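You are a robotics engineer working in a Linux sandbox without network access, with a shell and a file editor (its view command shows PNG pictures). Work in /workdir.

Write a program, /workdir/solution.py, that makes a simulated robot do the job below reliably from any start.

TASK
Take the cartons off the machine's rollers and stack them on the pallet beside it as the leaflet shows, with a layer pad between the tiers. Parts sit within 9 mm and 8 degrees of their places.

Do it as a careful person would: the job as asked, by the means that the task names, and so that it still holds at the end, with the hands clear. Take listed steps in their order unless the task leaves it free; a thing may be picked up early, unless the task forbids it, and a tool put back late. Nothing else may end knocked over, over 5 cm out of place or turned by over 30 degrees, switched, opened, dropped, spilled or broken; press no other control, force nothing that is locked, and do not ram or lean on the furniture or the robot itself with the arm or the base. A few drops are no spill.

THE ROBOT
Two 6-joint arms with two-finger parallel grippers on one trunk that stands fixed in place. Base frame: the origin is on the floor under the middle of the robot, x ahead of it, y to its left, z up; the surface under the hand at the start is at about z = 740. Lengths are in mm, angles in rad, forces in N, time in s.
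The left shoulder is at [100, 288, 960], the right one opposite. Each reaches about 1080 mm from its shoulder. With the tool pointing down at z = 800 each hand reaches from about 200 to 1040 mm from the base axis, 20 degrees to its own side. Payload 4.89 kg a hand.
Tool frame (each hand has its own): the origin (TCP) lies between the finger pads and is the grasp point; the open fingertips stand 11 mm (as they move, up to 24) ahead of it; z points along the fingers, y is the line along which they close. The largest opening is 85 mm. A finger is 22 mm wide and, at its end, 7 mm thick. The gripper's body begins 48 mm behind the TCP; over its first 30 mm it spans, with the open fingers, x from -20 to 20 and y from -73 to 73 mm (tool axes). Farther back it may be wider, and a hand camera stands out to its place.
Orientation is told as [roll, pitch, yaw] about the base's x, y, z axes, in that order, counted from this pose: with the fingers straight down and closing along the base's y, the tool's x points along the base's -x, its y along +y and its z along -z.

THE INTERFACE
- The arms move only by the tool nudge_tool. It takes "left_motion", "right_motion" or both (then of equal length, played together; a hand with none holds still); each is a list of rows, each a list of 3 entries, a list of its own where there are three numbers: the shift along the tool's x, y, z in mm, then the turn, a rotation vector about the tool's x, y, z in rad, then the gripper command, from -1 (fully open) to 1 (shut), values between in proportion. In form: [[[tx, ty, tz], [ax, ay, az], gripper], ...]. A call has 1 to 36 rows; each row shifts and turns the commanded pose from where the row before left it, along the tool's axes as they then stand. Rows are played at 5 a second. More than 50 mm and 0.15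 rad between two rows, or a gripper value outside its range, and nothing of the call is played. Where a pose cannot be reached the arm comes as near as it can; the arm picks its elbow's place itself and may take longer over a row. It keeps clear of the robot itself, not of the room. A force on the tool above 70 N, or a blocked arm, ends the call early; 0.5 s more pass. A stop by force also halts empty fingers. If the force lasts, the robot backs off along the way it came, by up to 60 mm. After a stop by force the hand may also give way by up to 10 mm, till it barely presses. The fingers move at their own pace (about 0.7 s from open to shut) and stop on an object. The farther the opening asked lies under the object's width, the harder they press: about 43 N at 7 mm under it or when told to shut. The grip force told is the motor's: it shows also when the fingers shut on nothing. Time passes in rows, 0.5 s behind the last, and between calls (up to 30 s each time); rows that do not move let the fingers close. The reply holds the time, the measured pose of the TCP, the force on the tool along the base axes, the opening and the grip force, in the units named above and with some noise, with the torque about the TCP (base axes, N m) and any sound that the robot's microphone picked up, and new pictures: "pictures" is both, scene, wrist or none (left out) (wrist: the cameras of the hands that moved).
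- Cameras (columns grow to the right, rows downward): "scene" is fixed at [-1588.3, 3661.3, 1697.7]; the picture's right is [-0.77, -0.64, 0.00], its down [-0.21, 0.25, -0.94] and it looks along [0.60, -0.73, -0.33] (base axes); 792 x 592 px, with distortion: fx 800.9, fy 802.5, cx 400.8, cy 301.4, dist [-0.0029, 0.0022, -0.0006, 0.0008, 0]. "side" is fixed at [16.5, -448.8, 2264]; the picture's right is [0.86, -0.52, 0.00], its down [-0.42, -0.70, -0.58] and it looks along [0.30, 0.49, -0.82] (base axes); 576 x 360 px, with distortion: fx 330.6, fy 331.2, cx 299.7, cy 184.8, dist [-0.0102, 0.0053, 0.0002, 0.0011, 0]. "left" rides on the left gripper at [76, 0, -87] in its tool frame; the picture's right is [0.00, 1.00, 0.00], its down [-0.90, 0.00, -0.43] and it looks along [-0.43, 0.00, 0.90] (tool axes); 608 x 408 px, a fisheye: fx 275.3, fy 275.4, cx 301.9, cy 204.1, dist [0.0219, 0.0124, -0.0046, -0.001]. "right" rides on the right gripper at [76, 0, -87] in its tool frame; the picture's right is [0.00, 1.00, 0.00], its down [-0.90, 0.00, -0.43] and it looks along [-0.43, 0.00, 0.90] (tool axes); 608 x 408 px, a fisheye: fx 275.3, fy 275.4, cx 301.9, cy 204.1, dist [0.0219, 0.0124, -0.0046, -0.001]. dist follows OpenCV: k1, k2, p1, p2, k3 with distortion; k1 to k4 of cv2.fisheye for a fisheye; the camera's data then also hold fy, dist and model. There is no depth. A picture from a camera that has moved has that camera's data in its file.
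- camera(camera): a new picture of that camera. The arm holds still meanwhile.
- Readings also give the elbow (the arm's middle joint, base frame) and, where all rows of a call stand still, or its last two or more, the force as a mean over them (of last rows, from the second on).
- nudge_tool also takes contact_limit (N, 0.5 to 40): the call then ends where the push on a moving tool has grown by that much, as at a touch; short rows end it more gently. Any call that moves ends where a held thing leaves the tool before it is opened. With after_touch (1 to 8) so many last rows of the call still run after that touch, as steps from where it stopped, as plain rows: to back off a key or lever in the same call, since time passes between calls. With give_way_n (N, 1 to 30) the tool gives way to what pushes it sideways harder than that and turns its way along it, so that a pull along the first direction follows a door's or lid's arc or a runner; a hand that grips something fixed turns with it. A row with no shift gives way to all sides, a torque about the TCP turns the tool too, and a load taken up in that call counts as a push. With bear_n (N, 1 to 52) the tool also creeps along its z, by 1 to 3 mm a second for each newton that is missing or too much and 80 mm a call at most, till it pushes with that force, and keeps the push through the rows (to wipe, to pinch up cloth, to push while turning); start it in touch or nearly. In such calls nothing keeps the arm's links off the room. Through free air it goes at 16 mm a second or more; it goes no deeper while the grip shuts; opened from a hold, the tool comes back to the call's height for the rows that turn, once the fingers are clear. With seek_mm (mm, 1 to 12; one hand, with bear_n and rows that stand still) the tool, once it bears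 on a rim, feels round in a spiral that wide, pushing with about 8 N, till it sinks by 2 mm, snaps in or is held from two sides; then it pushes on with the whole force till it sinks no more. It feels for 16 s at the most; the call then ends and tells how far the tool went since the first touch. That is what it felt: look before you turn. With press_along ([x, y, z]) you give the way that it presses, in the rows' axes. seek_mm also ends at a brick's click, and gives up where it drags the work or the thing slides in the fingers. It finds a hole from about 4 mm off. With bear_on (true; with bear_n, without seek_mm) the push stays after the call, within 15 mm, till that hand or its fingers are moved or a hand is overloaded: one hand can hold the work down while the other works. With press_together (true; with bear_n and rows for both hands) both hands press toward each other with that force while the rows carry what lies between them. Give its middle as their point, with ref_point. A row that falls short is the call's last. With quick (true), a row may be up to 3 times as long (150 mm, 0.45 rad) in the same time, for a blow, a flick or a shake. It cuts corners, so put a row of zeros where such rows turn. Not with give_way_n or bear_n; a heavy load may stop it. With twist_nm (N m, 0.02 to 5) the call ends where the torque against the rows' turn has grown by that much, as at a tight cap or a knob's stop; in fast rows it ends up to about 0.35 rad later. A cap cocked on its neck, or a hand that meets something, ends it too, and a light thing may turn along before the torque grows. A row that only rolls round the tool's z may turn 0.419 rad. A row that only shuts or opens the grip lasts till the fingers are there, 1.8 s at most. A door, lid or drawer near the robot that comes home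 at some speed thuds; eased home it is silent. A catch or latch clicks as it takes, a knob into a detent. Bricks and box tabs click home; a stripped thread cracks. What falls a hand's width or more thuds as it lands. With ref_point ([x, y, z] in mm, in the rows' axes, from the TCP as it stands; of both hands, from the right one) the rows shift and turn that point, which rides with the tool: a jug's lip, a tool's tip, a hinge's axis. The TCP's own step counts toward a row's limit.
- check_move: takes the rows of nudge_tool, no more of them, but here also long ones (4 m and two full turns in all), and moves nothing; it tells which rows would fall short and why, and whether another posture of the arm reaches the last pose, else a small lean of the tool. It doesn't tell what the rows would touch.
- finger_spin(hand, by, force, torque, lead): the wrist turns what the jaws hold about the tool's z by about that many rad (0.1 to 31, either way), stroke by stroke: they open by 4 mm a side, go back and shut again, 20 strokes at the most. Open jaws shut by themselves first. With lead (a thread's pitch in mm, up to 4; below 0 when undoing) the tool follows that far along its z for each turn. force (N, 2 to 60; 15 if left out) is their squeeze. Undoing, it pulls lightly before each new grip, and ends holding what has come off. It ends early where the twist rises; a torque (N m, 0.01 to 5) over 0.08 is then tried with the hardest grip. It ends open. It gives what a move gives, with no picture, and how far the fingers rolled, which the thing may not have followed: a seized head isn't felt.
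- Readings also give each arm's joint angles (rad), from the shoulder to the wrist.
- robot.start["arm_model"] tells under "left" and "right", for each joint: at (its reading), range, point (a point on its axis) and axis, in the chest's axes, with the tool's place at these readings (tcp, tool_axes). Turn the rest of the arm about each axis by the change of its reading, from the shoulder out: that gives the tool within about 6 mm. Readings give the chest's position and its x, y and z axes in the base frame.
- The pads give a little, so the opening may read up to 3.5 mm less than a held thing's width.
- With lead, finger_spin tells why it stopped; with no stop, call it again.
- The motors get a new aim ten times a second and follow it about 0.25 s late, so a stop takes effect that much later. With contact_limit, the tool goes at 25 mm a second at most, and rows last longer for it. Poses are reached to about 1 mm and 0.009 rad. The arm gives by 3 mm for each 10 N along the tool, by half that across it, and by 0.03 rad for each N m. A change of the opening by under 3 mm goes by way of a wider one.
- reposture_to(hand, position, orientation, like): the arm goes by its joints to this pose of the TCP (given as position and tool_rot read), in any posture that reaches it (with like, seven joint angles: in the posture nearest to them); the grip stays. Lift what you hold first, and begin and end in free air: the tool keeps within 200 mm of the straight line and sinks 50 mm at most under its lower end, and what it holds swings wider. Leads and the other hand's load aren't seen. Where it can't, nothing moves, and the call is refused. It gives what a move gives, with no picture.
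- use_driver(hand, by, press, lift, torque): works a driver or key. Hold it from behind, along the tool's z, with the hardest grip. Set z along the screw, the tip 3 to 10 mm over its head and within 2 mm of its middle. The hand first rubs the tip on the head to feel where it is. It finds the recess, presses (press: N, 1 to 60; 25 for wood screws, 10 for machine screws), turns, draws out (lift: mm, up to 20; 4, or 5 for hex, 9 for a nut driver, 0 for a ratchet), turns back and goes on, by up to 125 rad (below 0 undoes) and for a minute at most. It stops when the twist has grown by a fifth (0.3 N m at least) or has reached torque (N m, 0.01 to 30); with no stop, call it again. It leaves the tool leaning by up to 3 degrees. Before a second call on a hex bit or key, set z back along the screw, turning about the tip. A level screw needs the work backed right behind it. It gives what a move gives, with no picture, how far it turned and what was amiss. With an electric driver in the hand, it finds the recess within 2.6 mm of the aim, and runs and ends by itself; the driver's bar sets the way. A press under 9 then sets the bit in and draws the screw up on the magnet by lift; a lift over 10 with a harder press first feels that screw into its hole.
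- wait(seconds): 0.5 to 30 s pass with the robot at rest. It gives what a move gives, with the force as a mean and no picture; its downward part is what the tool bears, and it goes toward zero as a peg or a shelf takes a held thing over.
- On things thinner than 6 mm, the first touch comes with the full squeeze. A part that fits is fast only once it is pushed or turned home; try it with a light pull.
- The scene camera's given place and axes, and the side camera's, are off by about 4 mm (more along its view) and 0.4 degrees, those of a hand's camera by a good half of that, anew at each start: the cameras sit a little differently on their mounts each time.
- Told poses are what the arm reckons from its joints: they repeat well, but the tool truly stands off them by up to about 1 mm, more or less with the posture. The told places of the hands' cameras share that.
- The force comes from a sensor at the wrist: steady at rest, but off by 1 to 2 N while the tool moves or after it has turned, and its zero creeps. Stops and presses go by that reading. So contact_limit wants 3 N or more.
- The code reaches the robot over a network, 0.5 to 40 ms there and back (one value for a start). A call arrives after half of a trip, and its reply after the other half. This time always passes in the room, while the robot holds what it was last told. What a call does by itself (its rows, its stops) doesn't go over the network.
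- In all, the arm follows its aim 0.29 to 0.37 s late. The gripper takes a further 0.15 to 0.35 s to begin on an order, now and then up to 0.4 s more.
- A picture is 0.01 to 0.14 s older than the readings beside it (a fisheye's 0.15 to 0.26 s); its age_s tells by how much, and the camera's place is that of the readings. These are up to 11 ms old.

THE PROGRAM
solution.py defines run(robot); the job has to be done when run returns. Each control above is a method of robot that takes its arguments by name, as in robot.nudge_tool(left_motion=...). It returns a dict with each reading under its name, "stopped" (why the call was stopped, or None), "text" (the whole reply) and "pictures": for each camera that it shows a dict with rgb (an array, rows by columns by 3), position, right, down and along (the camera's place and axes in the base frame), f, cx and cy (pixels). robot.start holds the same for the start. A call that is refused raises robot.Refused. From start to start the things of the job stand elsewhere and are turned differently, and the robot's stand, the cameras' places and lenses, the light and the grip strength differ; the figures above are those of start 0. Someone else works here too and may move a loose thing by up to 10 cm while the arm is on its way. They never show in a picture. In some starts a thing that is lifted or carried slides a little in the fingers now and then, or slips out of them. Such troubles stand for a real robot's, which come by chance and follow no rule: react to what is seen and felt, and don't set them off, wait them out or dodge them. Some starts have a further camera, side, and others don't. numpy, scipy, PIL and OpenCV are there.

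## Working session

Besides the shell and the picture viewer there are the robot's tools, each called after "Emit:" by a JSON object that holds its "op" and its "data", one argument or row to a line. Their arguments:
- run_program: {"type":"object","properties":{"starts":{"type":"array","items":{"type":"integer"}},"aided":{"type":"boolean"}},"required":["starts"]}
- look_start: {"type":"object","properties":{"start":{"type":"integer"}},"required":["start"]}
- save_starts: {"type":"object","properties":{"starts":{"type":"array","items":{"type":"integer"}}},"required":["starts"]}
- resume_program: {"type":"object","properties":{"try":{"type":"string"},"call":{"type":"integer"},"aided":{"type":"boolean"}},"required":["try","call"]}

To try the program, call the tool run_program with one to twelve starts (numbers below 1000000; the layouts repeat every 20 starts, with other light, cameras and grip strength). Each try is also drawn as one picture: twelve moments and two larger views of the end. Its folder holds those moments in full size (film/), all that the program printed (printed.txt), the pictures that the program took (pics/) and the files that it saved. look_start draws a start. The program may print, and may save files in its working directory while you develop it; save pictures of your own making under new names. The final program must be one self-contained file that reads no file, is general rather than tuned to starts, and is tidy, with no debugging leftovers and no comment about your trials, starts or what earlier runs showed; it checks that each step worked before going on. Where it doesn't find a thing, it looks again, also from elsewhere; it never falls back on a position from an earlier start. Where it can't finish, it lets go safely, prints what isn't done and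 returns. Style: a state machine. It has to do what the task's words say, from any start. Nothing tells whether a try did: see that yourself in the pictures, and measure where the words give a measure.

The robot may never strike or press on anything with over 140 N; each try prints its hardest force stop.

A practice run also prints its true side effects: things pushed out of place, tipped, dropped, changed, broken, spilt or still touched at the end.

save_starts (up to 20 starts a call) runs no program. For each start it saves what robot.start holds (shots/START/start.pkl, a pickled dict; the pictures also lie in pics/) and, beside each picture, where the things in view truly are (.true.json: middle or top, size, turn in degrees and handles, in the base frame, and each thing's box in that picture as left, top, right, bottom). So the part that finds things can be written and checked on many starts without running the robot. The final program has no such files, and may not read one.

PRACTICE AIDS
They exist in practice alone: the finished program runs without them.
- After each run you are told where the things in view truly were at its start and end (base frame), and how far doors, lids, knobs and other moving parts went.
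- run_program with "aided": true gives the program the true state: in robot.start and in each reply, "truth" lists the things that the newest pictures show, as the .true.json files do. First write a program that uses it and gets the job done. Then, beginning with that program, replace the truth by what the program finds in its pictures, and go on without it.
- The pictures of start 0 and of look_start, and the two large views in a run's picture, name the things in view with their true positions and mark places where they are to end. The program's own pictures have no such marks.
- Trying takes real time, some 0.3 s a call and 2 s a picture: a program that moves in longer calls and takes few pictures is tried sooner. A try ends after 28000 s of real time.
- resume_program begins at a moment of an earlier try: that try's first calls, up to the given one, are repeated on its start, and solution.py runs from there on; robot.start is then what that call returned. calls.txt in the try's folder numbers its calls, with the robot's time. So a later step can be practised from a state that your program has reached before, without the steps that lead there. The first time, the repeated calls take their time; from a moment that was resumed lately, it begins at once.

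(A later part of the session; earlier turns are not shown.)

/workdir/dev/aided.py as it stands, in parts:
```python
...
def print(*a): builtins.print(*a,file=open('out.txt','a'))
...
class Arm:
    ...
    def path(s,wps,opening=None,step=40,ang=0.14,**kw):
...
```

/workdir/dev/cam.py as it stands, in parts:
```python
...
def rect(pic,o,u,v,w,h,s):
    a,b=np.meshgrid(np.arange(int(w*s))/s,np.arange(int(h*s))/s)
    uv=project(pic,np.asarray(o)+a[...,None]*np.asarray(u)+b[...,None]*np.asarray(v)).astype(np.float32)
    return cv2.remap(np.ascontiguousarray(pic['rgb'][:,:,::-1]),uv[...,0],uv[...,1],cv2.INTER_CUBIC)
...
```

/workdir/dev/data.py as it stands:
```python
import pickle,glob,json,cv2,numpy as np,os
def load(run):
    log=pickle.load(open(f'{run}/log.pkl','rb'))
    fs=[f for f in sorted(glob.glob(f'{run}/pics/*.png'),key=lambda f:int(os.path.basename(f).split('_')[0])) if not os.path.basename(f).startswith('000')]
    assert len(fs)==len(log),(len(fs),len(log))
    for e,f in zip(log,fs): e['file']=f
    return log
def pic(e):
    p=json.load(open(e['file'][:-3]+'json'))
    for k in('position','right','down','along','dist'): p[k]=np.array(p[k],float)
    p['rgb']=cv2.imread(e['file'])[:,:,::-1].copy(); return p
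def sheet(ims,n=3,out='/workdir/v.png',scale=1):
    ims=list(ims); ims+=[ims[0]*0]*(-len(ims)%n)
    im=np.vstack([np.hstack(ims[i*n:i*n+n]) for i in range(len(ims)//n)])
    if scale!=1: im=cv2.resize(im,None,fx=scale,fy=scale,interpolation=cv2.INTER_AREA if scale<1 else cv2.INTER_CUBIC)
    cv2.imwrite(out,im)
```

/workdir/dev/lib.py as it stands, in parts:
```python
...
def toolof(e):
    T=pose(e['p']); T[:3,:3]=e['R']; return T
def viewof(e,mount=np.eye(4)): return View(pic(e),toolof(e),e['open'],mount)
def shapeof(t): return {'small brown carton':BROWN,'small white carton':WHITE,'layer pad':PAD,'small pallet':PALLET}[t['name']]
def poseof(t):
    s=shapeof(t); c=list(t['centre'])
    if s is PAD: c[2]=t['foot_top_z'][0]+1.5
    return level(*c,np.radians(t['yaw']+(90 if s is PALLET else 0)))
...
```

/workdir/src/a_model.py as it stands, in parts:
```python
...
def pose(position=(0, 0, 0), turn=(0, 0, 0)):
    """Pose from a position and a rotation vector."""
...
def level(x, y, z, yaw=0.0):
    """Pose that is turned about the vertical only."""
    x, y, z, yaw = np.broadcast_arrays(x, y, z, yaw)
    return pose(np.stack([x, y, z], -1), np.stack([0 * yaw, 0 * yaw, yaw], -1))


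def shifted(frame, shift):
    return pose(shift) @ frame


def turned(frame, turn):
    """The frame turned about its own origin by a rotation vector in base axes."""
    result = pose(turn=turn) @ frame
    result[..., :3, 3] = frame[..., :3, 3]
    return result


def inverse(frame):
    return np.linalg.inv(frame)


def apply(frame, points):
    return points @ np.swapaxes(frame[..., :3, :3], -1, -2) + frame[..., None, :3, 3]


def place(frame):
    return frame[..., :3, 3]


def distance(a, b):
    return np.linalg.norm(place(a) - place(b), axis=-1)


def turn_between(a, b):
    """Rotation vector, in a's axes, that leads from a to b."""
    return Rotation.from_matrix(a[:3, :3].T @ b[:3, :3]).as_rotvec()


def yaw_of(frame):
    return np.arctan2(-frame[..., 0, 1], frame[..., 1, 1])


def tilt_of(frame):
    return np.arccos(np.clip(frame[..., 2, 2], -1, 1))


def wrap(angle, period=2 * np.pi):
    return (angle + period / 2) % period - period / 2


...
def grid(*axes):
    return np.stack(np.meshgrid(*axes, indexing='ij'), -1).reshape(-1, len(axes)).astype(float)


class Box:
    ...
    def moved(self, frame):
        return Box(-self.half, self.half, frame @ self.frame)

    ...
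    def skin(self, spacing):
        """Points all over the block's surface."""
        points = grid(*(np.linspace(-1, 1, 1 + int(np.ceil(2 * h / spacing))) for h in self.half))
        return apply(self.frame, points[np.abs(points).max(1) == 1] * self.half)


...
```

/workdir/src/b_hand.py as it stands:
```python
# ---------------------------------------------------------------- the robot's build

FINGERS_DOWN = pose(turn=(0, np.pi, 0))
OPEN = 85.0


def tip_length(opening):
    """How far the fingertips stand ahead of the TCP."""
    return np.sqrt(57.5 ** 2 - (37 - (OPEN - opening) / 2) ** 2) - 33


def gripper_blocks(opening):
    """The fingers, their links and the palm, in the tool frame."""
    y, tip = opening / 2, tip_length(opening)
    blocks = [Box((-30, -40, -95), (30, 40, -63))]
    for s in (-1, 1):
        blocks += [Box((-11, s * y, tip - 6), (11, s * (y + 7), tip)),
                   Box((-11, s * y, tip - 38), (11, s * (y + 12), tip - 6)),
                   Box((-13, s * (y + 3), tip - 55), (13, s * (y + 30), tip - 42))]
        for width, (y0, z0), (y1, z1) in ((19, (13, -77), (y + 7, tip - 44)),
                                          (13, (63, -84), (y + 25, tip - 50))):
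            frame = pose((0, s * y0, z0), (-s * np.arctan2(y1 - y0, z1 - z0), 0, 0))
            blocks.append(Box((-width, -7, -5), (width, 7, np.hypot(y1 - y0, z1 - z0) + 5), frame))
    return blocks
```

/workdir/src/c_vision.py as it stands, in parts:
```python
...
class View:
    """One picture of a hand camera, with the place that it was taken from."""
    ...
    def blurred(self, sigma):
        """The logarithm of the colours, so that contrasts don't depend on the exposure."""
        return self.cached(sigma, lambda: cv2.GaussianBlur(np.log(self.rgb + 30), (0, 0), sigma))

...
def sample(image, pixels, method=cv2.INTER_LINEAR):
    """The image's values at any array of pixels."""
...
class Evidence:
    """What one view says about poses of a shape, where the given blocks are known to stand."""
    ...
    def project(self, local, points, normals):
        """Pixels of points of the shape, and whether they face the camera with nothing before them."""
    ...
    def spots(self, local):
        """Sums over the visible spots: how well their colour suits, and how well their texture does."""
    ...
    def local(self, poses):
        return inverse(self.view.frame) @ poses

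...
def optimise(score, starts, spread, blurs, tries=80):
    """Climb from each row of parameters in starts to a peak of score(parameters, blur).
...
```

View /workdir/v.png

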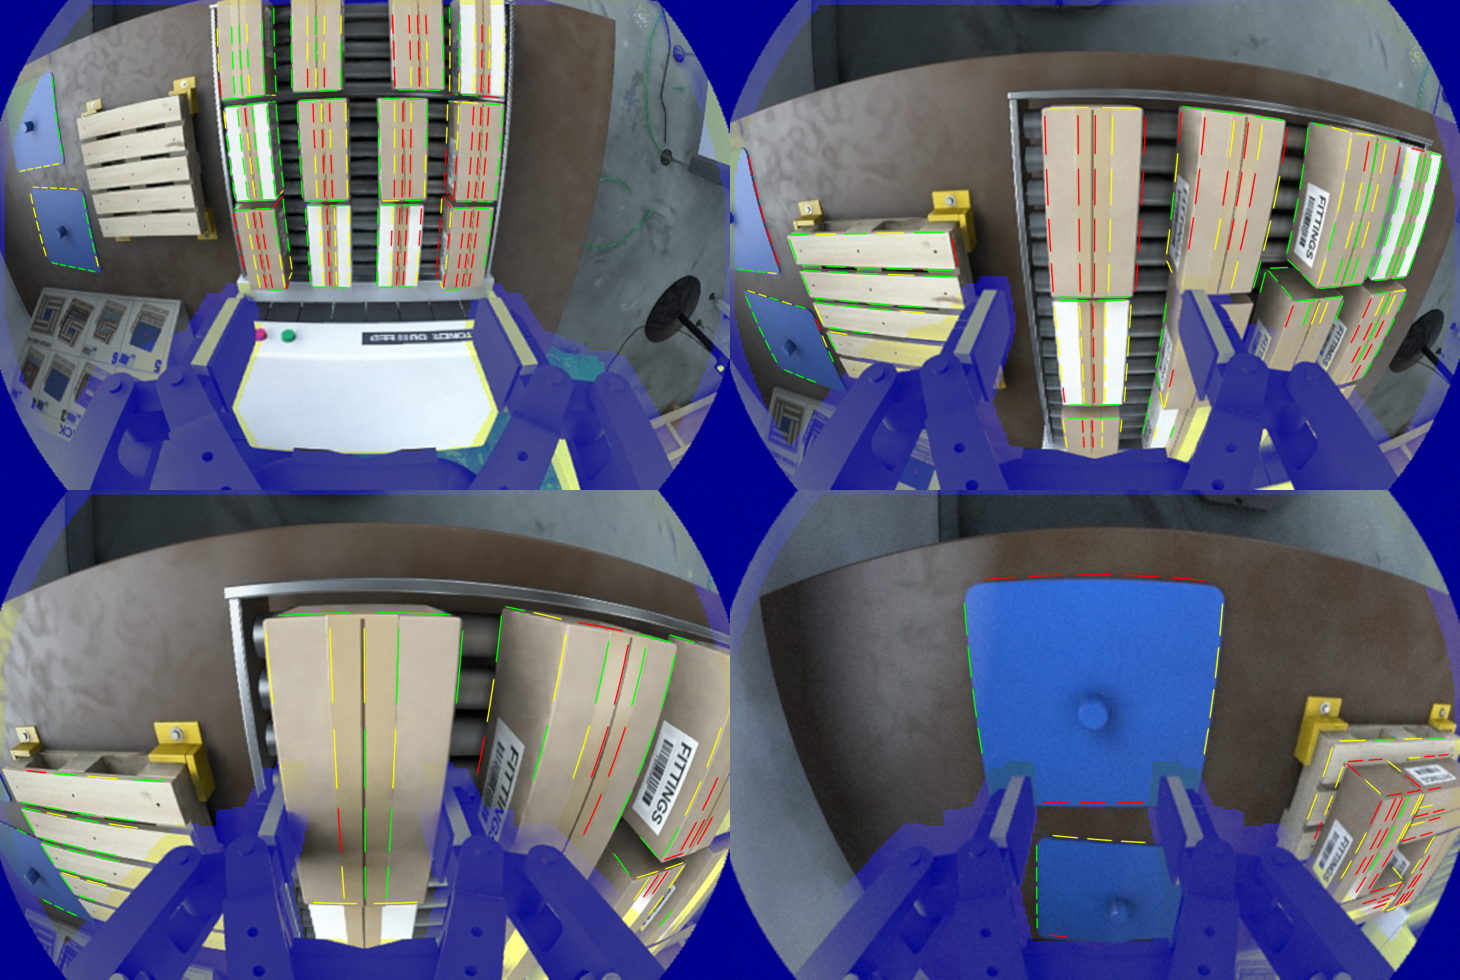

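```bash
cd /workdir && cat >> src/c_vision.py <<'E'
def distinct(poses, scores, count, symmetry, apart=9.0):
    """Indices of the best poses, no two of them nearly the same."""
    chosen, left = [], np.argsort(-scores)
    while len(left) and len(chosen) < count:
        chosen.append(left[0])
        left = left[mismatch(poses[left], poses[left[0]], symmetry, 60) > apart]
    return np.array(chosen, int)


def mismatch(poses, other, symmetry, lever):
    """The distance between poses of a part, with their turn counted at that lever."""
    twins = other @ level(0, 0, 0, np.arange(0, 2 * np.pi - 0.1, symmetry))
    trace = np.einsum('...ij,tij->...t', poses[..., :3, :3], twins[:, :3, :3]).max(-1)
    return np.hypot(distance(poses, other), lever * np.arccos(np.clip((trace - 1) / 2, -1, 1)))


class Fit:
    """Fits a shape to some views. The penalty, a function of poses, speaks for what is possible."""

    ROUGH, FINE = (3.5, 3.5, 2.5, 2.0), (2.0, 1.5, 1.2, 1.0, 0.8, 0.8, 0.6, 0.6)

    def __init__(self, shape, evidence, penalty=lambda poses: 0.0):
        self.shape, self.evidence, self.penalty = shape, evidence, penalty

    def score(self, poses, blur):
        return np.concatenate([sum(e.score(some, blur) for e in self.evidence) - self.penalty(some)
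                               for some in np.array_split(poses, len(poses) // 1500 + 1)])

    def colour(self, poses):
        return np.concatenate([sum(sum(e.spots(e.local(some))) for e in self.evidence)
                               for some in np.array_split(poses, len(poses) // 4000 + 1)])

    def clarity(self, frame):
        """How clearly the lines show on average at this pose, and how much of them is in sight."""
        lines = [e.lines(e.local(frame[None]), 1.0) for e in self.evidence]
        weight = sum(w.sum() for _, w in lines)
        return sum((c * w).sum() for c, w in lines) / max(weight, 1e-6), weight

    def climb(self, poses, spread, axes, blurs, tries):
        def varied(steps):
            base = np.repeat(poses, len(steps) // len(poses), 0)
            return turned(shifted(base, steps[:, :3] @ axes.T), steps[:, 3:] @ axes.T)
        steps, scores = optimise(lambda steps, blur: self.score(varied(steps), blur),
                                 np.zeros((len(poses), 6)), spread, blurs, tries)
        return varied(steps), scores

    def best(self, guesses, free, rough=8, fine=2, axes=np.eye(3)):
        """The best poses near the guesses, best first, and their scores.

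        free tells which of the three shifts and three turns, in these axes, may vary.
        """
        symmetry = self.shape.symmetry
        spread = np.array(free) * (3, 3, 3, 0.06, 0.06, 0.05)
        tries = 16 * np.count_nonzero(free)
        if len(guesses) > 150 * rough:
            guesses = guesses[np.argsort(-self.colour(guesses))[:150 * rough]]
        poses = guesses[distinct(guesses, self.score(guesses, 3.5), rough, symmetry)]
        poses, scores = self.climb(poses, spread, axes, self.ROUGH, tries)
        poses = poses[distinct(poses, scores, fine, symmetry, 5.0)]
        poses, scores = self.climb(poses, 0.4 * spread, axes, self.FINE, tries)
        order = np.argsort(-scores)
        return poses[order], scores[order]


FLAT, ANY = (1, 1, 0, 0, 0, 1), (1, 1, 1, 1, 1, 1)


def find_pallet(views):
    """The pallet's pose on the table before the robot, or None."""
    fit = Fit(PALLET, [Evidence(view, PALLET) for view in views])
    x, y, yaw = grid(np.arange(400, 900, 7), np.arange(-350, 300, 7), np.arange(-0.3, 0.31, 0.05)).T
    best = fit.best(level(x, y, PALLET_Z - PALLET.half[2], yaw), FLAT, 20, 4)[0][0]
    clarity, weight = fit.clarity(best)
    return best if clarity > 0.3 and weight > 30 else None


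def calibrate(views, pallet):
    """How a hand camera sits off its told place, and the pallet's pose, from views of the pallet."""
    evidence = [Evidence(view, PALLET) for view in views]
    spread = np.array([2.5, 2.5, 3.5, 0.004, 0.004, 0.004, 3, 3, 0.006])

    def unpack(v):
        return pose(v[:, :3], v[:, 3:6]), pallet @ level(v[:, 6], v[:, 7], 0, v[:, 8])

    def score(values, blur):
        mounts, pallets = unpack(values)
        lines = [e.lines(inverse(e.view.told @ mounts) @ pallets, blur) for e in evidence]
        seen = sum((c * w).sum(1) / np.maximum(w.sum(1), 1) for c, w in lines)
        return 100 * seen - 0.1 * ((values[:, :6] / spread[:6]) ** 2).sum(1)

    blurs = np.repeat((3.0, 2.0, 1.2, 0.8), (3, 3, 4, 10))
    values, _ = optimise(score, np.zeros((1, 9)), spread, blurs, 300)
    return [frames[0] for frames in unpack(values)]


E
cat > /tmp/t.py <<'E'
exec(open('/workdir/dev/lib.py').read())
import pickle
np.set_printoptions(precision=1,suppress=True,linewidth=150)
for s in range(20):
    st=pickle.load(open(f'shots/{s}/start.pkl','rb')); vs=[]
    for h in('left','right'):
        vs.append(View(st['pictures'][h],pose(st[h+'_position'])@FINGERS_DOWN,85,np.eye(4)))
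    import json
    t=[t for t in json.load(open(f'shots/{s}/pics/000_right.true.json'))['things'] if 'pallet' in t['name']][0]
    t0=time.time(); P=find_pallet(vs)
    print(s,None if P is None else (place(P)-t['centre'],round(np.degrees(yaw_of(P)),1),np.round(Fit(PALLET,[Evidence(v,PALLET) for v in vs]).clarity(P),2).tolist()),round(time.time()-t0,1))
M={}
for s in (0,3,9,13,14,19):
    L=load(f'runs/008_start{s}'); t=[t for t in L[0]['truth'] if 'pallet' in t['name']][0]
    for h,ii in (('right',(0,1,2)),('left',(3,4,5))):
        for k in range(2):
            t0=time.time(); m,P=calibrate([viewof(L[i]) for i in ii],poseof(t)@level(3,-2,0,0.01))
            print(s,h,place(m),1000*turn_between(np.eye(4),m),place(P)-t['centre'],round(np.degrees(yaw_of(P)),2),round(time.time()-t0,1))
        M[s,h]=m
pickle.dump(M,open('dev/mounts.pkl','wb'))
E
python3 /tmp/t.py
```

```text
0 (array([-2.7, -7.3,  0. ]), np.float64(0.4), [0.54, 106.95]) 0.9
1 (array([ 0.4, -3.8,  0. ]), np.float64(-0.0), [0.58, 130.08]) 0.9
2 (array([-2.4, -4.5,  0. ]), np.float64(-0.6), [0.48, 119.87]) 0.9
3 (array([ 1.1, -1.6,  0. ]), np.float64(-0.1), [0.59, 134.61]) 0.9
4 (array([-1.7,  0.6,  0. ]), np.float64(0.0), [0.54, 128.68]) 1.0
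5 (array([-0.9,  1.9,  0. ]), np.float64(0.1), [0.59, 134.86]) 1.0
6 (array([-1.8, -0.3,  0. ]), np.float64(-0.1), [0.67, 127.66]) 0.9
7 (array([-4. , -4.8,  0. ]), np.float64(-0.1), [0.56, 126.13]) 0.9
8 (array([1. , 0.5, 0. ]), np.float64(0.2), [0.58, 122.52]) 1.0
9 (array([ 2. , -0.1,  0. ]), np.float64(0.1), [0.56, 126.07]) 1.0
10 (array([-0.2, -2.5,  0. ]), np.float64(0.1), [0.64, 123.31]) 0.9
11 (array([ 0.8, -1.2,  0. ]), np.float64(0.1), [0.53, 132.43]) 1.0
12 (array([-2.6,  1. ,  0. ]), np.float64(-0.2), [0.67, 124.2]) 0.9
13 (array([-4.7,  0.2,  0. ]), np.float64(0.1), [0.61, 106.36]) 0.9
14 (array([-5.3,  1.9,  0. ]), np.float64(0.4), [0.43, 107.11]) 0.9
15 (array([-1.2,  0.5,  0. ]), np.float64(-0.1), [0.67, 118.71]) 0.9
16 (array([-3.5, -3.1,  0. ]), np.float64(-0.2), [0.62, 124.67]) 1.0
17 (array([-2.1, -2.5,  0. ]), np.float64(-0.1), [0.52, 120.3]) 1.0
18 (array([-4. ,  2.1,  0. ]), np.float64(-0.0), [0.66, 122.2]) 1.0
19 (array([ 0.6, -1.7,  0. ]), np.float64(0.1), [0.6, 119.97]) 0.9
0 right [-2.7  1.4  2.8] [ 1.4 -1.1 14.2] [ 2.  -1.3  0. ] -0.6 0.8
0 right [-2.9  0.9  2.8] [-0.2 -1.  14.1] [ 2.  -1.4  0. ] -0.6 0.8
0 left [3.9 2.4 2.5] [-2.  -1.5 -1.2] [-0.2 -1.3  0. ] 0.12 0.8
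0 left [3.9 2.5 2.5] [-1.9 -1.4 -1.3] [-0.2 -1.3  0. ] 0.12 0.8
3 right [-1.6  1.2 -1. ] [ 4.1 10.7  1.6] [0.7 1.4 0. ] -0.02 0.8
3 right [-1.7  1.3 -1. ] [ 4.2 10.9  1.5] [0.7 1.4 0. ] -0.01 0.8
3 left [-1.2  0.9  1.1] [ 0.6 -4.7  1.2] [ 0.2 -0.7  0. ] -0.0 0.8
3 left [-1.3  1.   1.1] [ 0.7 -4.4  1.2] [ 0.2 -0.7  0. ] 0.0 0.8
9 right [-3.7 -0.2  0.9] [7.8 2.6 8.1] [ 1.8 -0.5  0. ] -0.27 0.8
9 right [-3.8  0.1  1. ] [9.  2.7 8.3] [ 1.8 -0.5  0. ] -0.24 0.8
9 left [3.1 2.6 0.9] [  3.  -10.9  -0.2] [ 1.3 -3.3  0. ] -0.11 0.8
9 left [3.1 2.6 0.9] [  2.8 -11.1  -0. ] [ 1.2 -3.3  0. ] -0.12 0.8
13 right [-4.9  7.   4.9] [ 2.5 17.4 -5.7] [0.5 4.3 0. ] 1.01 0.8
13 right [-4.7  6.7  4.8] [ 2.  17.2 -6. ] [0.4 4.4 0. ] 1.12 0.8
13 left [5.  4.2 3.6] [ 1.9 -8.9 -1.9] [ 1.2 -2.9  0. ] -0.4 0.8
13 left [5.1 4.1 3.6] [ 1.6 -9.  -1.8] [ 1.2 -2.9  0. ] -0.4 0.7
14 right [-3.4  1.8  5.6] [-1.5  1.5  2.4] [ 1.  -1.6  0. ] -0.04 0.8
14 right [-3.6  2.3  5.7] [-0.3  2.   2.6] [ 1.1 -1.5  0. ] -0.04 0.7
14 left [4.4 0.  3.5] [ 2.1 -3.9 -3. ] [ 1.6 -1.8  0. ] 0.13 0.7
14 left [ 4.4 -0.1  3.4] [ 1.9 -3.9 -3. ] [ 1.6 -1.8  0. ] 0.13 0.8
19 right [ 0.7  1.8 -0.7] [ 3.2  7.  -1. ] [-1.1  2.2  0. ] 0.25 0.8
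19 right [ 0.7  1.8 -0.7] [ 3.1  7.  -0.9] [-1.1  2.2  0. ] 0.23 0.8
19 left [ 0.4  0.2 -1.2] [ 2.3 -6.9 -3.3] [-0.8 -0.   0. ] 0.12 0.8
19 left [ 0.4  0.2 -1.2] [ 2.3 -6.8 -3.3] [-0.8 -0.   0. ] 0.12 0.8
```

```bash
cd /workdir && cat > /tmp/t.py <<'E'
exec(open('/workdir/dev/lib.py').read())
import pickle
np.set_printoptions(precision=1,suppress=True,linewidth=150)
for s in (3,13,19):
    L=load(f'runs/008_start{s}'); t=[t for t in L[0]['truth'] if 'pallet' in t['name']][0]
    for i in range(6):
        v=viewof(L[i]); p=pic(L[i]); f=Fit(PALLET,[Evidence(v,PALLET)])
        P=f.best(poseof(t)@level(*RNG.normal(0,(4,4,0,.01),(100,4)).T),FLAT)[0][0]
        rel=inverse(toolof(L[i]))@v.told
        print(s,i,L[i]['tag'],place(P)-t['centre'],round(np.degrees(yaw_of(P)),2),round(f.clarity(P)[0],2),'cam in tool',place(rel),p.get('age_s'),p.get('time_s'),L[i]['t'])
print(p.keys())
E
python3 /tmp/t.py; head -12 runs/008_start13/calls.txt | cut -c1-200
```

```text
3 0 pallet [ 0.9 -0.3  0. ] -0.1 0.68 cam in tool [ 75.9  -0.1 -87.3] 0.199 None 1.5
3 1 pallet [1.9 0.9 0. ] 0.04 0.65 cam in tool [ 75.8  -0.4 -87.4] 0.195 None 4.2
3 2 pads [ 1.9 -5.3  0. ] -0.34 0.68 cam in tool [ 75.6   0.1 -87. ] 0.191 None 6.8
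3 3 pallet [-0.7  2.1  0. ] 0.1 0.63 cam in tool [ 75.5  -0.5 -87.6] 0.201 None 12.0
3 4 pallet [2.4 0.8 0. ] 0.26 0.63 cam in tool [ 75.2   0.1 -87.6] 0.213 None 15.0
3 5 rollers [1.1 2.8 0. ] 0.3 0.64 cam in tool [ 75.3  -0.5 -87.7] 0.21 None 18.8
13 0 pallet [-6.5  3.7  0. ] 0.19 0.68 cam in tool [ 75.7  -0.1 -86.9] 0.248 None 1.7
13 1 pallet [-2.4 -2.1  0. ] 1.09 0.61 cam in tool [ 75.9   0.  -87. ] 0.254 None 4.4
13 2 pads [-3.8 -1.7  0. ] -0.36 0.73 cam in tool [ 76.   -0.2 -87.1] 0.236 None 7.1
13 3 pallet [-3.1 -5.1  0. ] -0.16 0.65 cam in tool [ 75.5  -0.5 -87.2] 0.221 None 12.4
13 4 pallet [-2.2  1.2  0. ] -0.52 0.62 cam in tool [ 75.3   0.2 -87.6] 0.226 None 15.5
13 5 rollers [-2.2 -1.1  0. ] 0.41 0.67 cam in tool [ 75.3  -0.4 -87.8] 0.207 None 18.6
19 0 pallet [-1.7 -0.2  0. ] 0.03 0.69 cam in tool [ 75.9   0.1 -87.1] 0.19 None 1.5
19 1 pallet [1.1 0.5 0. ] 0.09 0.64 cam in tool [ 75.6   0.4 -87.2] 0.196 None 4.1
19 2 pads [-0.2 -4.   0. ] -0.28 0.72 cam in tool [ 75.9   0.4 -87.5] 0.192 None 6.7
19 3 pallet [-0.1  1.6  0. ] -0.05 0.62 cam in tool [ 76.1  -0.2 -87.9] 0.215 None 12.4
19 4 pallet [ 0.7 -0.4  0. ] -0.13 0.59 cam in tool [ 75.4  -0.6 -87.6] 0.218 None 16.1
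19 5 rollers [1.3 6.4 0. ] 0.49 0.61 cam in tool [ 75.7  -0.3 -87.8] 0.226 None 19.1
dict_keys(['position', 'right', 'down', 'along', 'f', 'cx', 'cy', 'fy', 'dist', 'model', 'age_s', 'rgb'])
1 1.7 s nudge_tool
2 1.7 s camera
3 4.4 s nudge_tool
4 4.4 s camera
5 7.1 s nudge_tool
6 7.1 s camera
7 8.8 s nudge_tool
8 12.4 s nudge_tool
9 12.4 s camera
10 15.5 s nudge_tool
11 15.5 s camera
12 18.6 s nudge_tool
```

```bash
cd /workdir && cat > /tmp/t.py <<'E'
exec(open('/workdir/dev/lib.py').read())
import pickle,json
from cam import rect
ims=[]
for s in range(20):
    st=pickle.load(open(f'shots/{s}/start.pkl','rb'))
    c=[t for t in json.load(open(f'shots/{s}/pics/000_right.true.json'))['things'] if 'pallet' in t['name']][0]['centre']
    a=rect(st['pictures']['right'],[c[0]-340,c[1]-750,740],[0,1,0],[1,0,0],900,720,0.28)
    b=rect(st['pictures']['left'],[c[0]-340,c[1]+150,740],[0,1,0],[1,0,0],650,720,0.28)
    im=(255*(np.hstack([a,b])/255.)**0.6).astype(np.uint8)
    f=lambda x,y:(int((y+750)*.28),int((x+340)*.28))
    cv2.rectangle(im,f(-238,-500),f(210,690),(0,255,255),1); cv2.putText(im,str(s),(2,12),0,.45,(0,0,255)); ims.append(im)
sheet(ims,4)
E
python3 /tmp/t.py
```

```text
(no output)
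```

View /workdir/v.png

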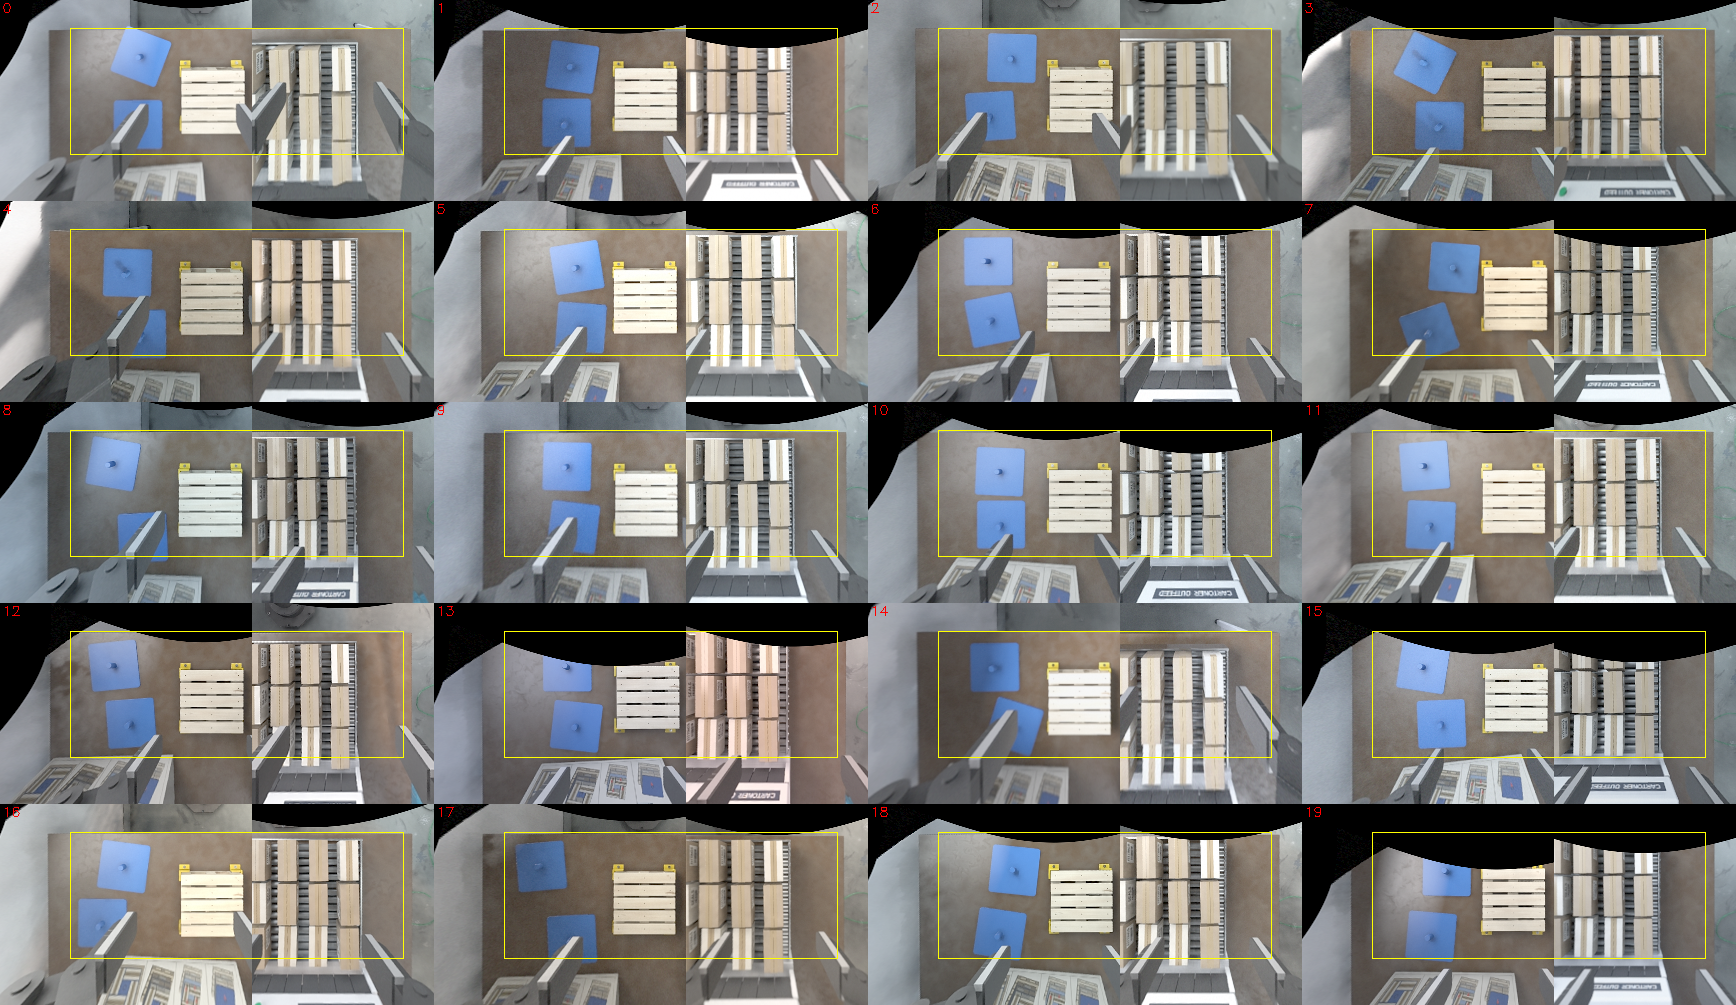

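```bash
cd /workdir && cat >> src/b_hand.py <<'E'
def hand_points(opening):
    """Points all over the hand, with its camera and the wrist, in the tool frame."""
    behind = [Box((-20, -opening / 2 - 31, -78), (20, opening / 2 + 31, -48)),
              Box((-56, -20, -123), (-35, 20, -85)), Box((40, -20, -122), (104, 20, -80))]
    angle, z = grid(np.linspace(0, 2 * np.pi, 12, endpoint=False), np.arange(-240, -80, 22)).T
    return np.concatenate([block.skin(8 if block.half[0] < 12 else 16)
                           for block in gripper_blocks(opening) + behind]
                          + [np.stack([42 * np.cos(angle), 42 * np.sin(angle), z], -1)])


def stance(tool):
    """A tool pose as x, y, z, two leans and the yaw. Paths that are straight in these never wind up the wrist."""
    upright = tool @ FINGERS_DOWN
    quaternion = Rotation.from_matrix(upright[:3, :3]).as_quat()
    yaw = wrap(2 * np.arctan2(quaternion[2], quaternion[3]))
    return np.r_[place(tool), turn_between(level(0, 0, 0, yaw), upright)[:2], yaw]


def tool_pose(stances):
    x, y, z, roll, pitch, yaw = np.moveaxis(np.asarray(stances, float), -1, 0)
    return level(x, y, z, yaw) @ pose(turn=np.stack([roll, pitch, 0 * yaw], -1)) @ FINGERS_DOWN


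def lean_of(tools):
    return np.pi - tilt_of(tools)


def posture(side, tools):
    """Whether the arm (side 1: left, -1: right) reaches these tool poses, and where its wrist joints then are."""
    base = np.array([60.0, 420.0 * side, 960.0])
    wrist = place(tools) - 242 * tools[..., :3, 2] - base
    radius = np.maximum(np.hypot(wrist[..., 0], wrist[..., 1]), 135)
    heading = np.arctan2(wrist[..., 1], wrist[..., 0]) + side * np.arcsin(134 / radius)
    normal = np.stack([-np.sin(heading), np.cos(heading), 0 * heading], -1)
    link = np.cross(tools[..., :3, 2], normal)
    link /= np.maximum(np.linalg.norm(link, axis=-1, keepdims=True), 1e-6)
    forearm = wrist - 100 * link + 134 * side * normal
    span = np.linalg.norm(forearm, axis=-1)
    unwound = ((link * tools[..., :3, 0]).sum(-1) < np.cos(0.3)) & (np.abs(yaw_of(tools)) < 2.7)
    off_trunk = np.linalg.norm((wrist + base)[..., :2], axis=-1) > 260
    joints = np.stack([wrist, wrist - 100 * link, forearm], -2) + base
    return (span > 150) & (span < 803) & unwound & off_trunk, joints


def approach_of(tools):
    """The steepest way down along which the open fingers slide past what lies between them."""
    closing = tools[..., :3, 1]
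    way = closing * closing[..., 2:] - UP
    return way / np.linalg.norm(way, axis=-1, keepdims=True)


def backed_off(tool, length):
    return shifted(tool, -np.multiply.outer(length, approach_of(tool)))


E
cat > src/d_world.py <<'E'
# ---------------------------------------------------------------- what is known of the room

# The leaflet's first tier: x, y from the pallet's middle and yaw, in the order of laying.
PINWHEEL = np.array([(57, -27, np.pi / 2), (-27, -57, 0), (-57, 27, np.pi / 2), (27, 57, 0)])
MIRRORED = PINWHEEL * (-1, 1, 1)
CENTRED = np.zeros((1, 3))
LAYERS = ((BROWN, PINWHEEL), (PAD, CENTRED), (BROWN, MIRRORED), (PAD, CENTRED), (WHITE, PINWHEEL))
WELL_PLACED = 4.5       # a part further from its place than this, at its ends, is laid again
SEEN = 0.40             # the least clarity of a part's lines at which it counts as seen


class Part:
    def __init__(self, shape, frame):
        self.shape, self.frame = shape, frame
        self.lost = False
        self.layings = 0

    def blocks(self):
        return [block.moved(self.frame) for block in self.shape.blocks]

    def error(self, slot):
        return mismatch(self.frame, slot, self.shape.symmetry, 55)

    def flat(self):
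        return tilt_of(self.frame) < 0.06


class Relief:
    """The heights of some blocks seen from above, widened by a margin."""

    CORNER, CELL, SIZE = np.array([150.0, -850.0]), 2.0, (520, 850)

    def __init__(self, blocks, margin=0):
        self.heights = np.zeros(self.SIZE, np.float32)
        for block in blocks:
            corners = block.skin(1e4)
            (x0, y0), (x1, y1) = self.cells(corners.min(0)), self.cells(corners.max(0)) + 1
            points = grid(np.arange(x0, x1), np.arange(y0, y1), (0,)) * self.CELL + (*self.CORNER, 2000)
            top = 2000 - block.hit(points, -UP[None]).reshape(x1 - x0, y1 - y0)
            self.heights[x0:x1, y0:y1] = np.maximum(self.heights[x0:x1, y0:y1], top)
        width = 1 + 2 * int(margin / self.CELL)
        self.heights = cv2.dilate(self.heights, cv2.getStructuringElement(cv2.MORPH_ELLIPSE, (width, width)))

    def cells(self, points):
        return np.clip(np.rint((points[..., :2] - self.CORNER) / self.CELL).astype(int), 0, np.array(self.SIZE) - 1)

    def rise(self, frames, points):
        """How far each frame must rise for its points to rest on the relief."""
        points = apply(frames, points)
        cells = self.cells(points)
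        return (self.heights[cells[..., 0], cells[..., 1]] - points[..., 2]).max(-1)

    def rest(self, frames, points):
        rise = np.concatenate([self.rise(some, points) for some in np.array_split(frames, len(frames) // 5000 + 1)])
        return shifted(frames, rise[:, None] * UP)


def clearance(points, blocks):
    """The least distance between the blocks and the points (of each row of points)."""
    low, high = points.reshape(-1, 3).min(0), points.reshape(-1, 3).max(0)
    result = np.full(points.shape[:-2], 60.0)
    for block in blocks:
        extent = np.abs(block.frame[:3, :3]) @ block.half + 60
        if np.all(place(block.frame) + extent > low) and np.all(place(block.frame) - extent < high):
            result = np.minimum(result, block.gap(points).min(-1))
    return result


class World:
    """The station, which is placed by its pallet, and the parts that were found in it."""

    def __init__(self, pallet):
        self.origin = level(pallet[0, 3], pallet[1, 3], 0, yaw_of(pallet))
        self.parts = []

        def block(x0, x1, y0, y1, top):
            return Box((x0, y0, 600), (x1, y1, top), self.origin)
        table, pallet = block(-238, 600, -575, 720, TABLE_Z), block(-100, 100, -100, 100, PALLET_Z)
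        guides = [block(x * 66, x * 106, y * 66, y * 106, 768) for x, y in grid((-1, 1), (-1, 1))]
        rollers = block(-208, 195, 164, 516, ROLLERS_Z)
        machine = block(185, 520, 148, 532, 930)
        easel = [block(205, 260, -575, 40, 850), block(260, 520, -575, 40, 1010)]
        self.fixed = [table, pallet, rollers, machine] + guides + easel
        self.fixed_bright = [pallet, machine] + guides + easel

        self.layers, z = [], PALLET_Z
        for shape, pattern in LAYERS:
            x, y, yaw = pattern.T
            self.layers.append((shape, self.origin @ level(x, y, z + shape.half[2], yaw)))
            z += 2 * shape.half[2]

    def at(self, x, y, z):
        """A point given from the pallet's middle, in the base frame."""
        return apply(self.origin, np.array([[x, y, z]], float))[0]

    def local(self, frame):
        return place(inverse(self.origin) @ frame)

    def others(self, but=None):
        return [part for part in self.parts if part is not but and not part.lost]

    def blocks(self, but=None):
        return self.fixed + [block for part in self.others(but) for block in part.blocks()]

    def progress(self):
        """The lowest unfinished layer's shape and free slots, and the parts that are in their places."""
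        settled = []
        for shape, slots in self.layers:
            free = []
            for slot in slots:
                found = [part for part in self.others() if part.shape is shape
                         and part.error(slot) < min(WELL_PLACED + max(part.layings - 2, 0), 7.5)]
                settled += found
                if not found:
                    free.append(slot)
            if free:
                return shape, free, settled
        return None, [], settled

    def over_pallet(self, part):
        points = apply(inverse(self.origin) @ part.frame, part.shape.hull)
        return np.abs(points[:, :2]).max(1).min() < 108 and points[:, 2].max() > PALLET_Z

    def covered(self, part):
        """Whether the part is built into the stack, with others on top of it."""
        above = [other for other in self.others(part)
                 if self.over_pallet(other) and other.flat() and other.frame[2, 3] > part.frame[2, 3] + 15]
        return self.over_pallet(part) and (len(above) > 1 or any(other.shape is PAD for other in above))

    def fit(self, shape, views, but=None, held=False):
        """A fit of the shape that heeds what else stands there: a part rests on something, and in nothing."""
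        blocks = self.blocks(but)
        bright = self.fixed_bright + [block for part in self.others(but) if (part.shape is PAD) == (shape is PAD)
                                      for block in part.blocks()]
        points = shape.blocks[0].skin(28)

        def penalty(poses):
            gap = np.abs(clearance(apply(poses, points), blocks))
            return 0.4 * len(views) * np.maximum(gap - 2.5, 0)
        return Fit(shape, [Evidence(view, shape, blocks, bright) for view in views], None if held else penalty)

    def follow(self, part, views):
        """Find the part again close to where it was. Tells whether it is there, or None if it is out of sight."""
        fit = self.fit(part.shape, views, part)
        if fit.clarity(part.frame)[1] < 0.25 * part.shape.weight.sum():
            return None
        x, y, yaw = RNG.normal(0, (7, 4, 0.05), (300, 3)).T * (np.arange(300) > 0)
        guesses = turned(shifted(part.frame, np.outer(x, part.frame[:3, 0]) * (1, 1, 0)
                                 + np.outer(y, np.cross(UP, part.frame[:3, 0]))), np.outer(yaw, UP))
        frame = fit.best(guesses, FLAT if part.flat() or len(views) == 1 else ANY, 3, 1)[0][0]
        if fit.clarity(frame)[0] < SEEN:
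            return False
        part.frame = frame
        return True

    def scatter(self, shape, centre, extent, count, tumbled):
        """Poses in which the shape may have come to rest within that extent of the centre."""
        x, y = (centre[:2] + RNG.uniform(-1, 1, (count, 2)) * extent).T
        poses = level(x, y, 0, RNG.uniform(-np.pi, np.pi, count))
        if tumbled:
            roll, pitch = RNG.uniform(-np.pi, np.pi, count), RNG.uniform(0, np.pi / 2, count)
            if shape is PAD:
                roll = RNG.uniform(-0.8, 0.8, count) * RNG.integers(0, 2, count)
            else:
                square = RNG.choice((0, np.pi / 2, -np.pi / 2, np.pi), count, p=(0.55, 0.17, 0.17, 0.11))
                roll = np.where(RNG.random(count) < 0.6, square, roll)
                pitch = np.where(RNG.random(count) < 0.65, pitch, RNG.choice((0, np.pi / 2), count, p=(0.75, 0.25)))
            poses = poses @ pose(turn=np.outer(pitch, (0, 1, 0))) @ pose(turn=np.outer(roll, (1, 0, 0)))
        poses = Relief(self.blocks()).rest(poses, shape.blocks[0].skin(19) * 0.95)
        return poses[(poses[:, 2, 3] > TABLE_Z - 5) & (poses[:, 2, 3] < 990)]

    def search(self, shape, views, centre, extent):
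        """The best pose of a part of this shape that isn't known yet, flat or tumbled, with its score."""
        fit = self.fit(shape, views)
        count = int(1.2 * np.prod(extent))
        flat = fit.best(self.scatter(shape, centre, extent, count, False), FLAT, 10, 3)
        tumbled = fit.best(self.scatter(shape, centre, extent, 3 * count, True), ANY, 30, 5)
        frame, score = flat[0][0], flat[1][0]
        if tumbled[1][0] > score + 0.5 * len(views):
            frame, score = tumbled[0][0], tumbled[1][0]
        clarity, weight = fit.clarity(frame)
        return (score, frame) if clarity > SEEN and weight > 0.6 * shape.weight.sum() else None

    def survey(self, shapes, views, centre, extent, count):
        """Take in up to so many parts of these shapes that lie flat round the centre."""
        found = []
        for shape in shapes:
            fit = self.fit(shape, views)
            guesses = self.scatter(shape, centre, extent, int(2.5 * np.prod(extent)), False)
            poses, scores = fit.best(guesses, FLAT, 8 * count, 2 * count)
            found += [(score, Part(shape, frame)) for frame, score in zip(poses, scores)]
        for _, part in sorted(found, key=lambda entry: -entry[0]):
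            if count and clearance(apply(part.frame, 0.8 * part.shape.hull), self.blocks()) > -1:
                if self.follow(part, views):
                    self.parts.append(part)
                    count -= 1


E
python3 - <<'E'
import re
p='/workdir/src/c_vision.py'; s=open(p).read()
s=s.replace("penalty=lambda poses: 0.0):\n        self.shape, self.evidence, self.penalty = shape, evidence, penalty","penalty=None):\n        self.shape, self.evidence, self.penalty = shape, evidence, penalty or (lambda poses: 0.0)")
open(p,'w').write(s)
E
cat > /tmp/t.py <<'E'
exec(open('/workdir/dev/lib.py').read())
import pickle
np.set_printoptions(precision=1,suppress=True,linewidth=150)
M=pickle.load(open('dev/mounts.pkl','rb'))
for s in (0,3,9,13,14,19):
    L=load(f'runs/008_start{s}'); t=[t for t in L[0]['truth'] if 'pallet' in t['name']][0]
    W=World(poseof(t)); t0=time.time()
    W.survey([BROWN,WHITE],[viewof(L[5],M[s,'left'])],W.at(-20,340,0),(170,170),12); t1=time.time()
    W.survey([PAD],[viewof(L[2],M[s,'right'])],W.at(0,-340,0),(200,200),2); t2=time.time()
    T=[t for t in L[5]['truth']+L[2]['truth'] if 'pallet' not in t['name']]
    out=[]
    for p in W.parts:
        t=min(T,key=lambda t:distance(poseof(t),p.frame)); v=viewof(L[5],M[s,'left']) if p.shape is not PAD else viewof(L[2],M[s,'right'])
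        out.append('%s%s %.0f/%.2f'%(p.shape.name[0],shapeof(t).name[0],p.error(poseof(t)),W.fit(p.shape,[v],p).clarity(p.frame)[0]))
    print(s,round(t1-t0,1),round(t2-t1,1),len(out),' '.join(out))
E
python3 /tmp/t.py
```

```text
Traceback (most recent call last):
  File "/tmp/t.py", line 13, in <module>
    t=min(T,key=lambda t:distance(poseof(t),p.frame)); v=viewof(L[5],M[s,'left']) if p.shape is not PAD else viewof(L[2],M[s,'right'])
  File "/tmp/t.py", line 13, in <lambda>
    t=min(T,key=lambda t:distance(poseof(t),p.frame)); v=viewof(L[5],M[s,'left']) if p.shape is not PAD else viewof(L[2],M[s,'right'])
                                  ~~~~~~^^^
  File "<string>", line 9, in poseof
  File "<string>", line 7, in shapeof
KeyError: 'leaflet'
```

```bash
cd /workdir && sed -i "s/if 'pallet' not in t\['name'\]\]/if 'carton' in t['name'] or 'pad' in t['name']]/" /tmp/t.py && python3 /tmp/t.py; python3 -c "
import sys; sys.path.insert(0,'dev')
from data import *
for s in (0,3,9,13,14,19):
  print([t for e in load(f'runs/008_start{s}') for t in e['truth'] if t['name']=='leaflet'][:1], [t['centre'] for t in load(f'runs/008_start{s}')[0]['truth'] if 'pallet' in t['name']])"
```

```text
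0 7.5 2.7 13 ww 2/0.70 ww 1/0.69 bb 1/0.59 bb 2/0.64 ww 2/0.64 bb 2/0.60 ww 2/0.63 bb 2/0.66 wb 7/0.55 bb 2/0.57 bb 1/0.62 pp 5/0.51 pp 1/0.53
3 9.1 2.8 12 ww 2/0.62 ww 9/0.61 bb 2/0.57 bb 2/0.59 ww 2/0.59 bb 2/0.55 wb 11/0.54 ww 2/0.56 wb 5/0.57 bb 3/0.62 pp 2/0.54 pp 1/0.55
9 8.9 2.0 12 ww 2/0.68 ww 9/0.64 bb 2/0.59 bb 2/0.63 ww 3/0.63 ww 3/0.63 bb 2/0.59 wb 11/0.50 wb 5/0.59 wb 6/0.57 pp 5/0.51 pp 3/0.52
13 6.3 2.4 13 ww 2/0.69 ww 10/0.69 bb 3/0.59 bb 2/0.62 bb 3/0.61 wb 11/0.56 ww 3/0.63 wb 5/0.60 ww 3/0.59 bb 3/0.62 bb 3/0.54 pp 2/0.54 pp 4/0.54
14 7.8 2.0 11 ww 2/0.67 wb 11/0.58 ww 8/0.57 bb 2/0.61 bb 2/0.56 ww 2/0.63 bb 2/0.57 ww 2/0.61 wb 5/0.59 pp 6/0.49 pp 3/0.51
19 6.4 2.0 12 ww 1/0.62 bb 3/0.54 ww 4/0.60 bb 2/0.58 bb 3/0.55 wb 6/0.54 ww 3/0.56 ww 2/0.56 bb 1/0.58 bb 2/0.56 bb 4/0.51 pp 1/0.52
[{'name': 'leaflet', 'centre': [1034.0, -266.0, 873.0], 'size': [420.0, 193.0, 265.0], 'yaw': -86.0, 'tilt': 0, 'foot_top_z': [740.0, 1005.0]}] [[685.0, -32.0, 759.0]]
[{'name': 'leaflet', 'centre': [916.0, -424.0, 873.0], 'size': [420.0, 193.0, 265.0], 'yaw': -97.0, 'tilt': 0, 'foot_top_z': [740.0, 1005.0]}] [[585.0, -132.0, 759.0]]
[{'name': 'leaflet', 'centre': [1022.0, -339.0, 873.0], 'size': [420.0, 193.0, 265.0], 'yaw': -91.0, 'tilt': 0, 'foot_top_z': [740.0, 1005.0]}] [[685.0, -132.0, 759.0]]
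[{'name': 'leaflet', 'centre': [903.0, -180.0, 873.0], 'size': [420.0, 193.0, 265.0], 'yaw': -87.0, 'tilt': 0, 'foot_top_z': [740.0, 1005.0]}] [[585.0, -32.0, 759.0]]
[{'name': 'leaflet', 'centre': [1072.0, -283.0, 873.0], 'size': [420.0, 193.0, 265.0], 'yaw': -92.0, 'tilt': 0, 'foot_top_z': [740.0, 1005.0]}] [[735.0, -32.0, 759.0]]
[{'name': 'leaflet', 'centre': [888.0, -236.0, 873.0], 'size': [420.0, 193.0, 265.0], 'yaw': -91.0, 'tilt': 0, 'foot_top_z': [740.0, 1005.0]}] [[535.0, -32.0, 759.0]]
```

```bash
cd /workdir && cat > /tmp/t.py <<'E'
exec(open('/workdir/dev/lib.py').read())
import pickle,json
np.set_printoptions(precision=2,suppress=True,linewidth=150)
for s in range(20):
    st=pickle.load(open(f'shots/{s}/start.pkl','rb')); h='left'
    v=View(st['pictures'][h],pose(st[h+'_position'])@FINGERS_DOWN,85,np.eye(4))
    T=[t for t in json.load(open(f'shots/{s}/pics/000_left.true.json'))['things'] if 'leaf' not in t['name']]
    W=World(poseof([t for t in T if 'pallet' in t['name']][0])); W.parts=[Part(shapeof(t),poseof(t)) for t in T if 'carton' in t['name']]
    r={BROWN:[],WHITE:[]}; cl=[]
    for p in W.parts:
        ok=W.follow(p,[v])
        if ok is None: continue
        cl.append(W.fit(p.shape,[v],p).clarity(p.frame)[0])
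        ev=Evidence(v,p.shape); pts=grid((-40,-20,0,20,40),(-16,16,-5,5),(p.shape.half[2],))
        px,seen,_=ev.project(ev.local(p.frame[None]),pts,[np.tile(UP,(20,1))]); c=sample(v.blurred(0.7),px[0]).reshape(5,4,3); ok=seen.reshape(5,4).all(1)
        if not ok.any(): continue
        w=(c[...,0]-c[...,2])[ok]
        r[p.shape].append((np.median(w[:,2:].mean(1)-w[:,:2].mean(1)),np.median(w[:,:2])))
    b,w=np.array(r[BROWN]),np.array(r[WHITE])
    print(s,'tape-flank B',b[:,0].min().round(2),b[:,0].max().round(2),'W',w[:,0].min().round(2),w[:,0].max().round(2),'| flank B',b[:,1].min().round(2),b[:,1].max().round(2),'W',w[:,1].min().round(2),w[:,1].max().round(2),'clar',round(min(cl),2),len(cl))
E
python3 /tmp/t.py
```

```text
0 tape-flank B 0.06 0.1 W 0.16 0.2 | flank B 0.15 0.16 W 0.02 0.04 clar 0.55 9
1 tape-flank B 0.08 0.09 W 0.25 0.33 | flank B 0.25 0.25 W 0.0 0.07 clar 0.46 11
2 tape-flank B 0.05 0.1 W 0.21 0.24 | flank B 0.18 0.18 W 0.01 0.02 clar 0.45 11
3 tape-flank B 0.07 0.09 W 0.22 0.28 | flank B 0.22 0.23 W 0.03 0.07 clar 0.48 12
4 tape-flank B 0.08 0.09 W 0.23 0.28 | flank B 0.25 0.25 W 0.06 0.09 clar 0.57 10
5 tape-flank B 0.03 0.1 W 0.27 0.3 | flank B 0.17 0.21 W -0.0 0.0 clar 0.55 11
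6 tape-flank B -0.05 0.1 W 0.22 0.24 | flank B 0.18 0.18 W 0.02 0.03 clar 0.61 12
7 tape-flank B 0.03 0.11 W 0.24 0.29 | flank B 0.18 0.2 W 0.01 0.03 clar 0.58 12
8 tape-flank B -0.02 0.09 W 0.18 0.23 | flank B 0.13 0.14 W -0.01 0.01 clar 0.56 12
9 tape-flank B 0.0 0.1 W 0.21 0.24 | flank B 0.12 0.13 W -0.03 -0.03 clar 0.53 11
10 tape-flank B -0.05 0.1 W 0.2 0.25 | flank B 0.1 0.11 W -0.05 -0.05 clar 0.62 10
11 tape-flank B -0.09 0.1 W 0.26 0.29 | flank B 0.19 0.2 W -0.0 0.01 clar 0.51 11
12 tape-flank B 0.06 0.1 W 0.23 0.26 | flank B 0.21 0.21 W 0.05 0.05 clar 0.65 10
13 tape-flank B -0.11 0.1 W 0.2 0.3 | flank B 0.35 0.36 W 0.13 0.2 clar 0.58 12
14 tape-flank B 0.05 0.1 W 0.22 0.25 | flank B 0.1 0.14 W -0.04 -0.04 clar 0.5 9
15 tape-flank B -0.05 0.1 W 0.17 0.25 | flank B 0.1 0.1 W -0.05 -0.05 clar 0.59 9
16 tape-flank B -0.03 0.11 W 0.25 0.29 | flank B 0.24 0.3 W 0.09 0.12 clar 0.57 11
17 tape-flank B 0.05 0.1 W 0.21 0.28 | flank B 0.3 0.32 W 0.13 0.15 clar 0.48 11
18 tape-flank B -0.04 0.11 W 0.24 0.32 | flank B 0.21 0.22 W 0.0 0.05 clar 0.41 11
19 tape-flank B -0.06 0.1 W 0.19 0.24 | flank B 0.1 0.11 W -0.05 -0.05 clar 0.49 11
```

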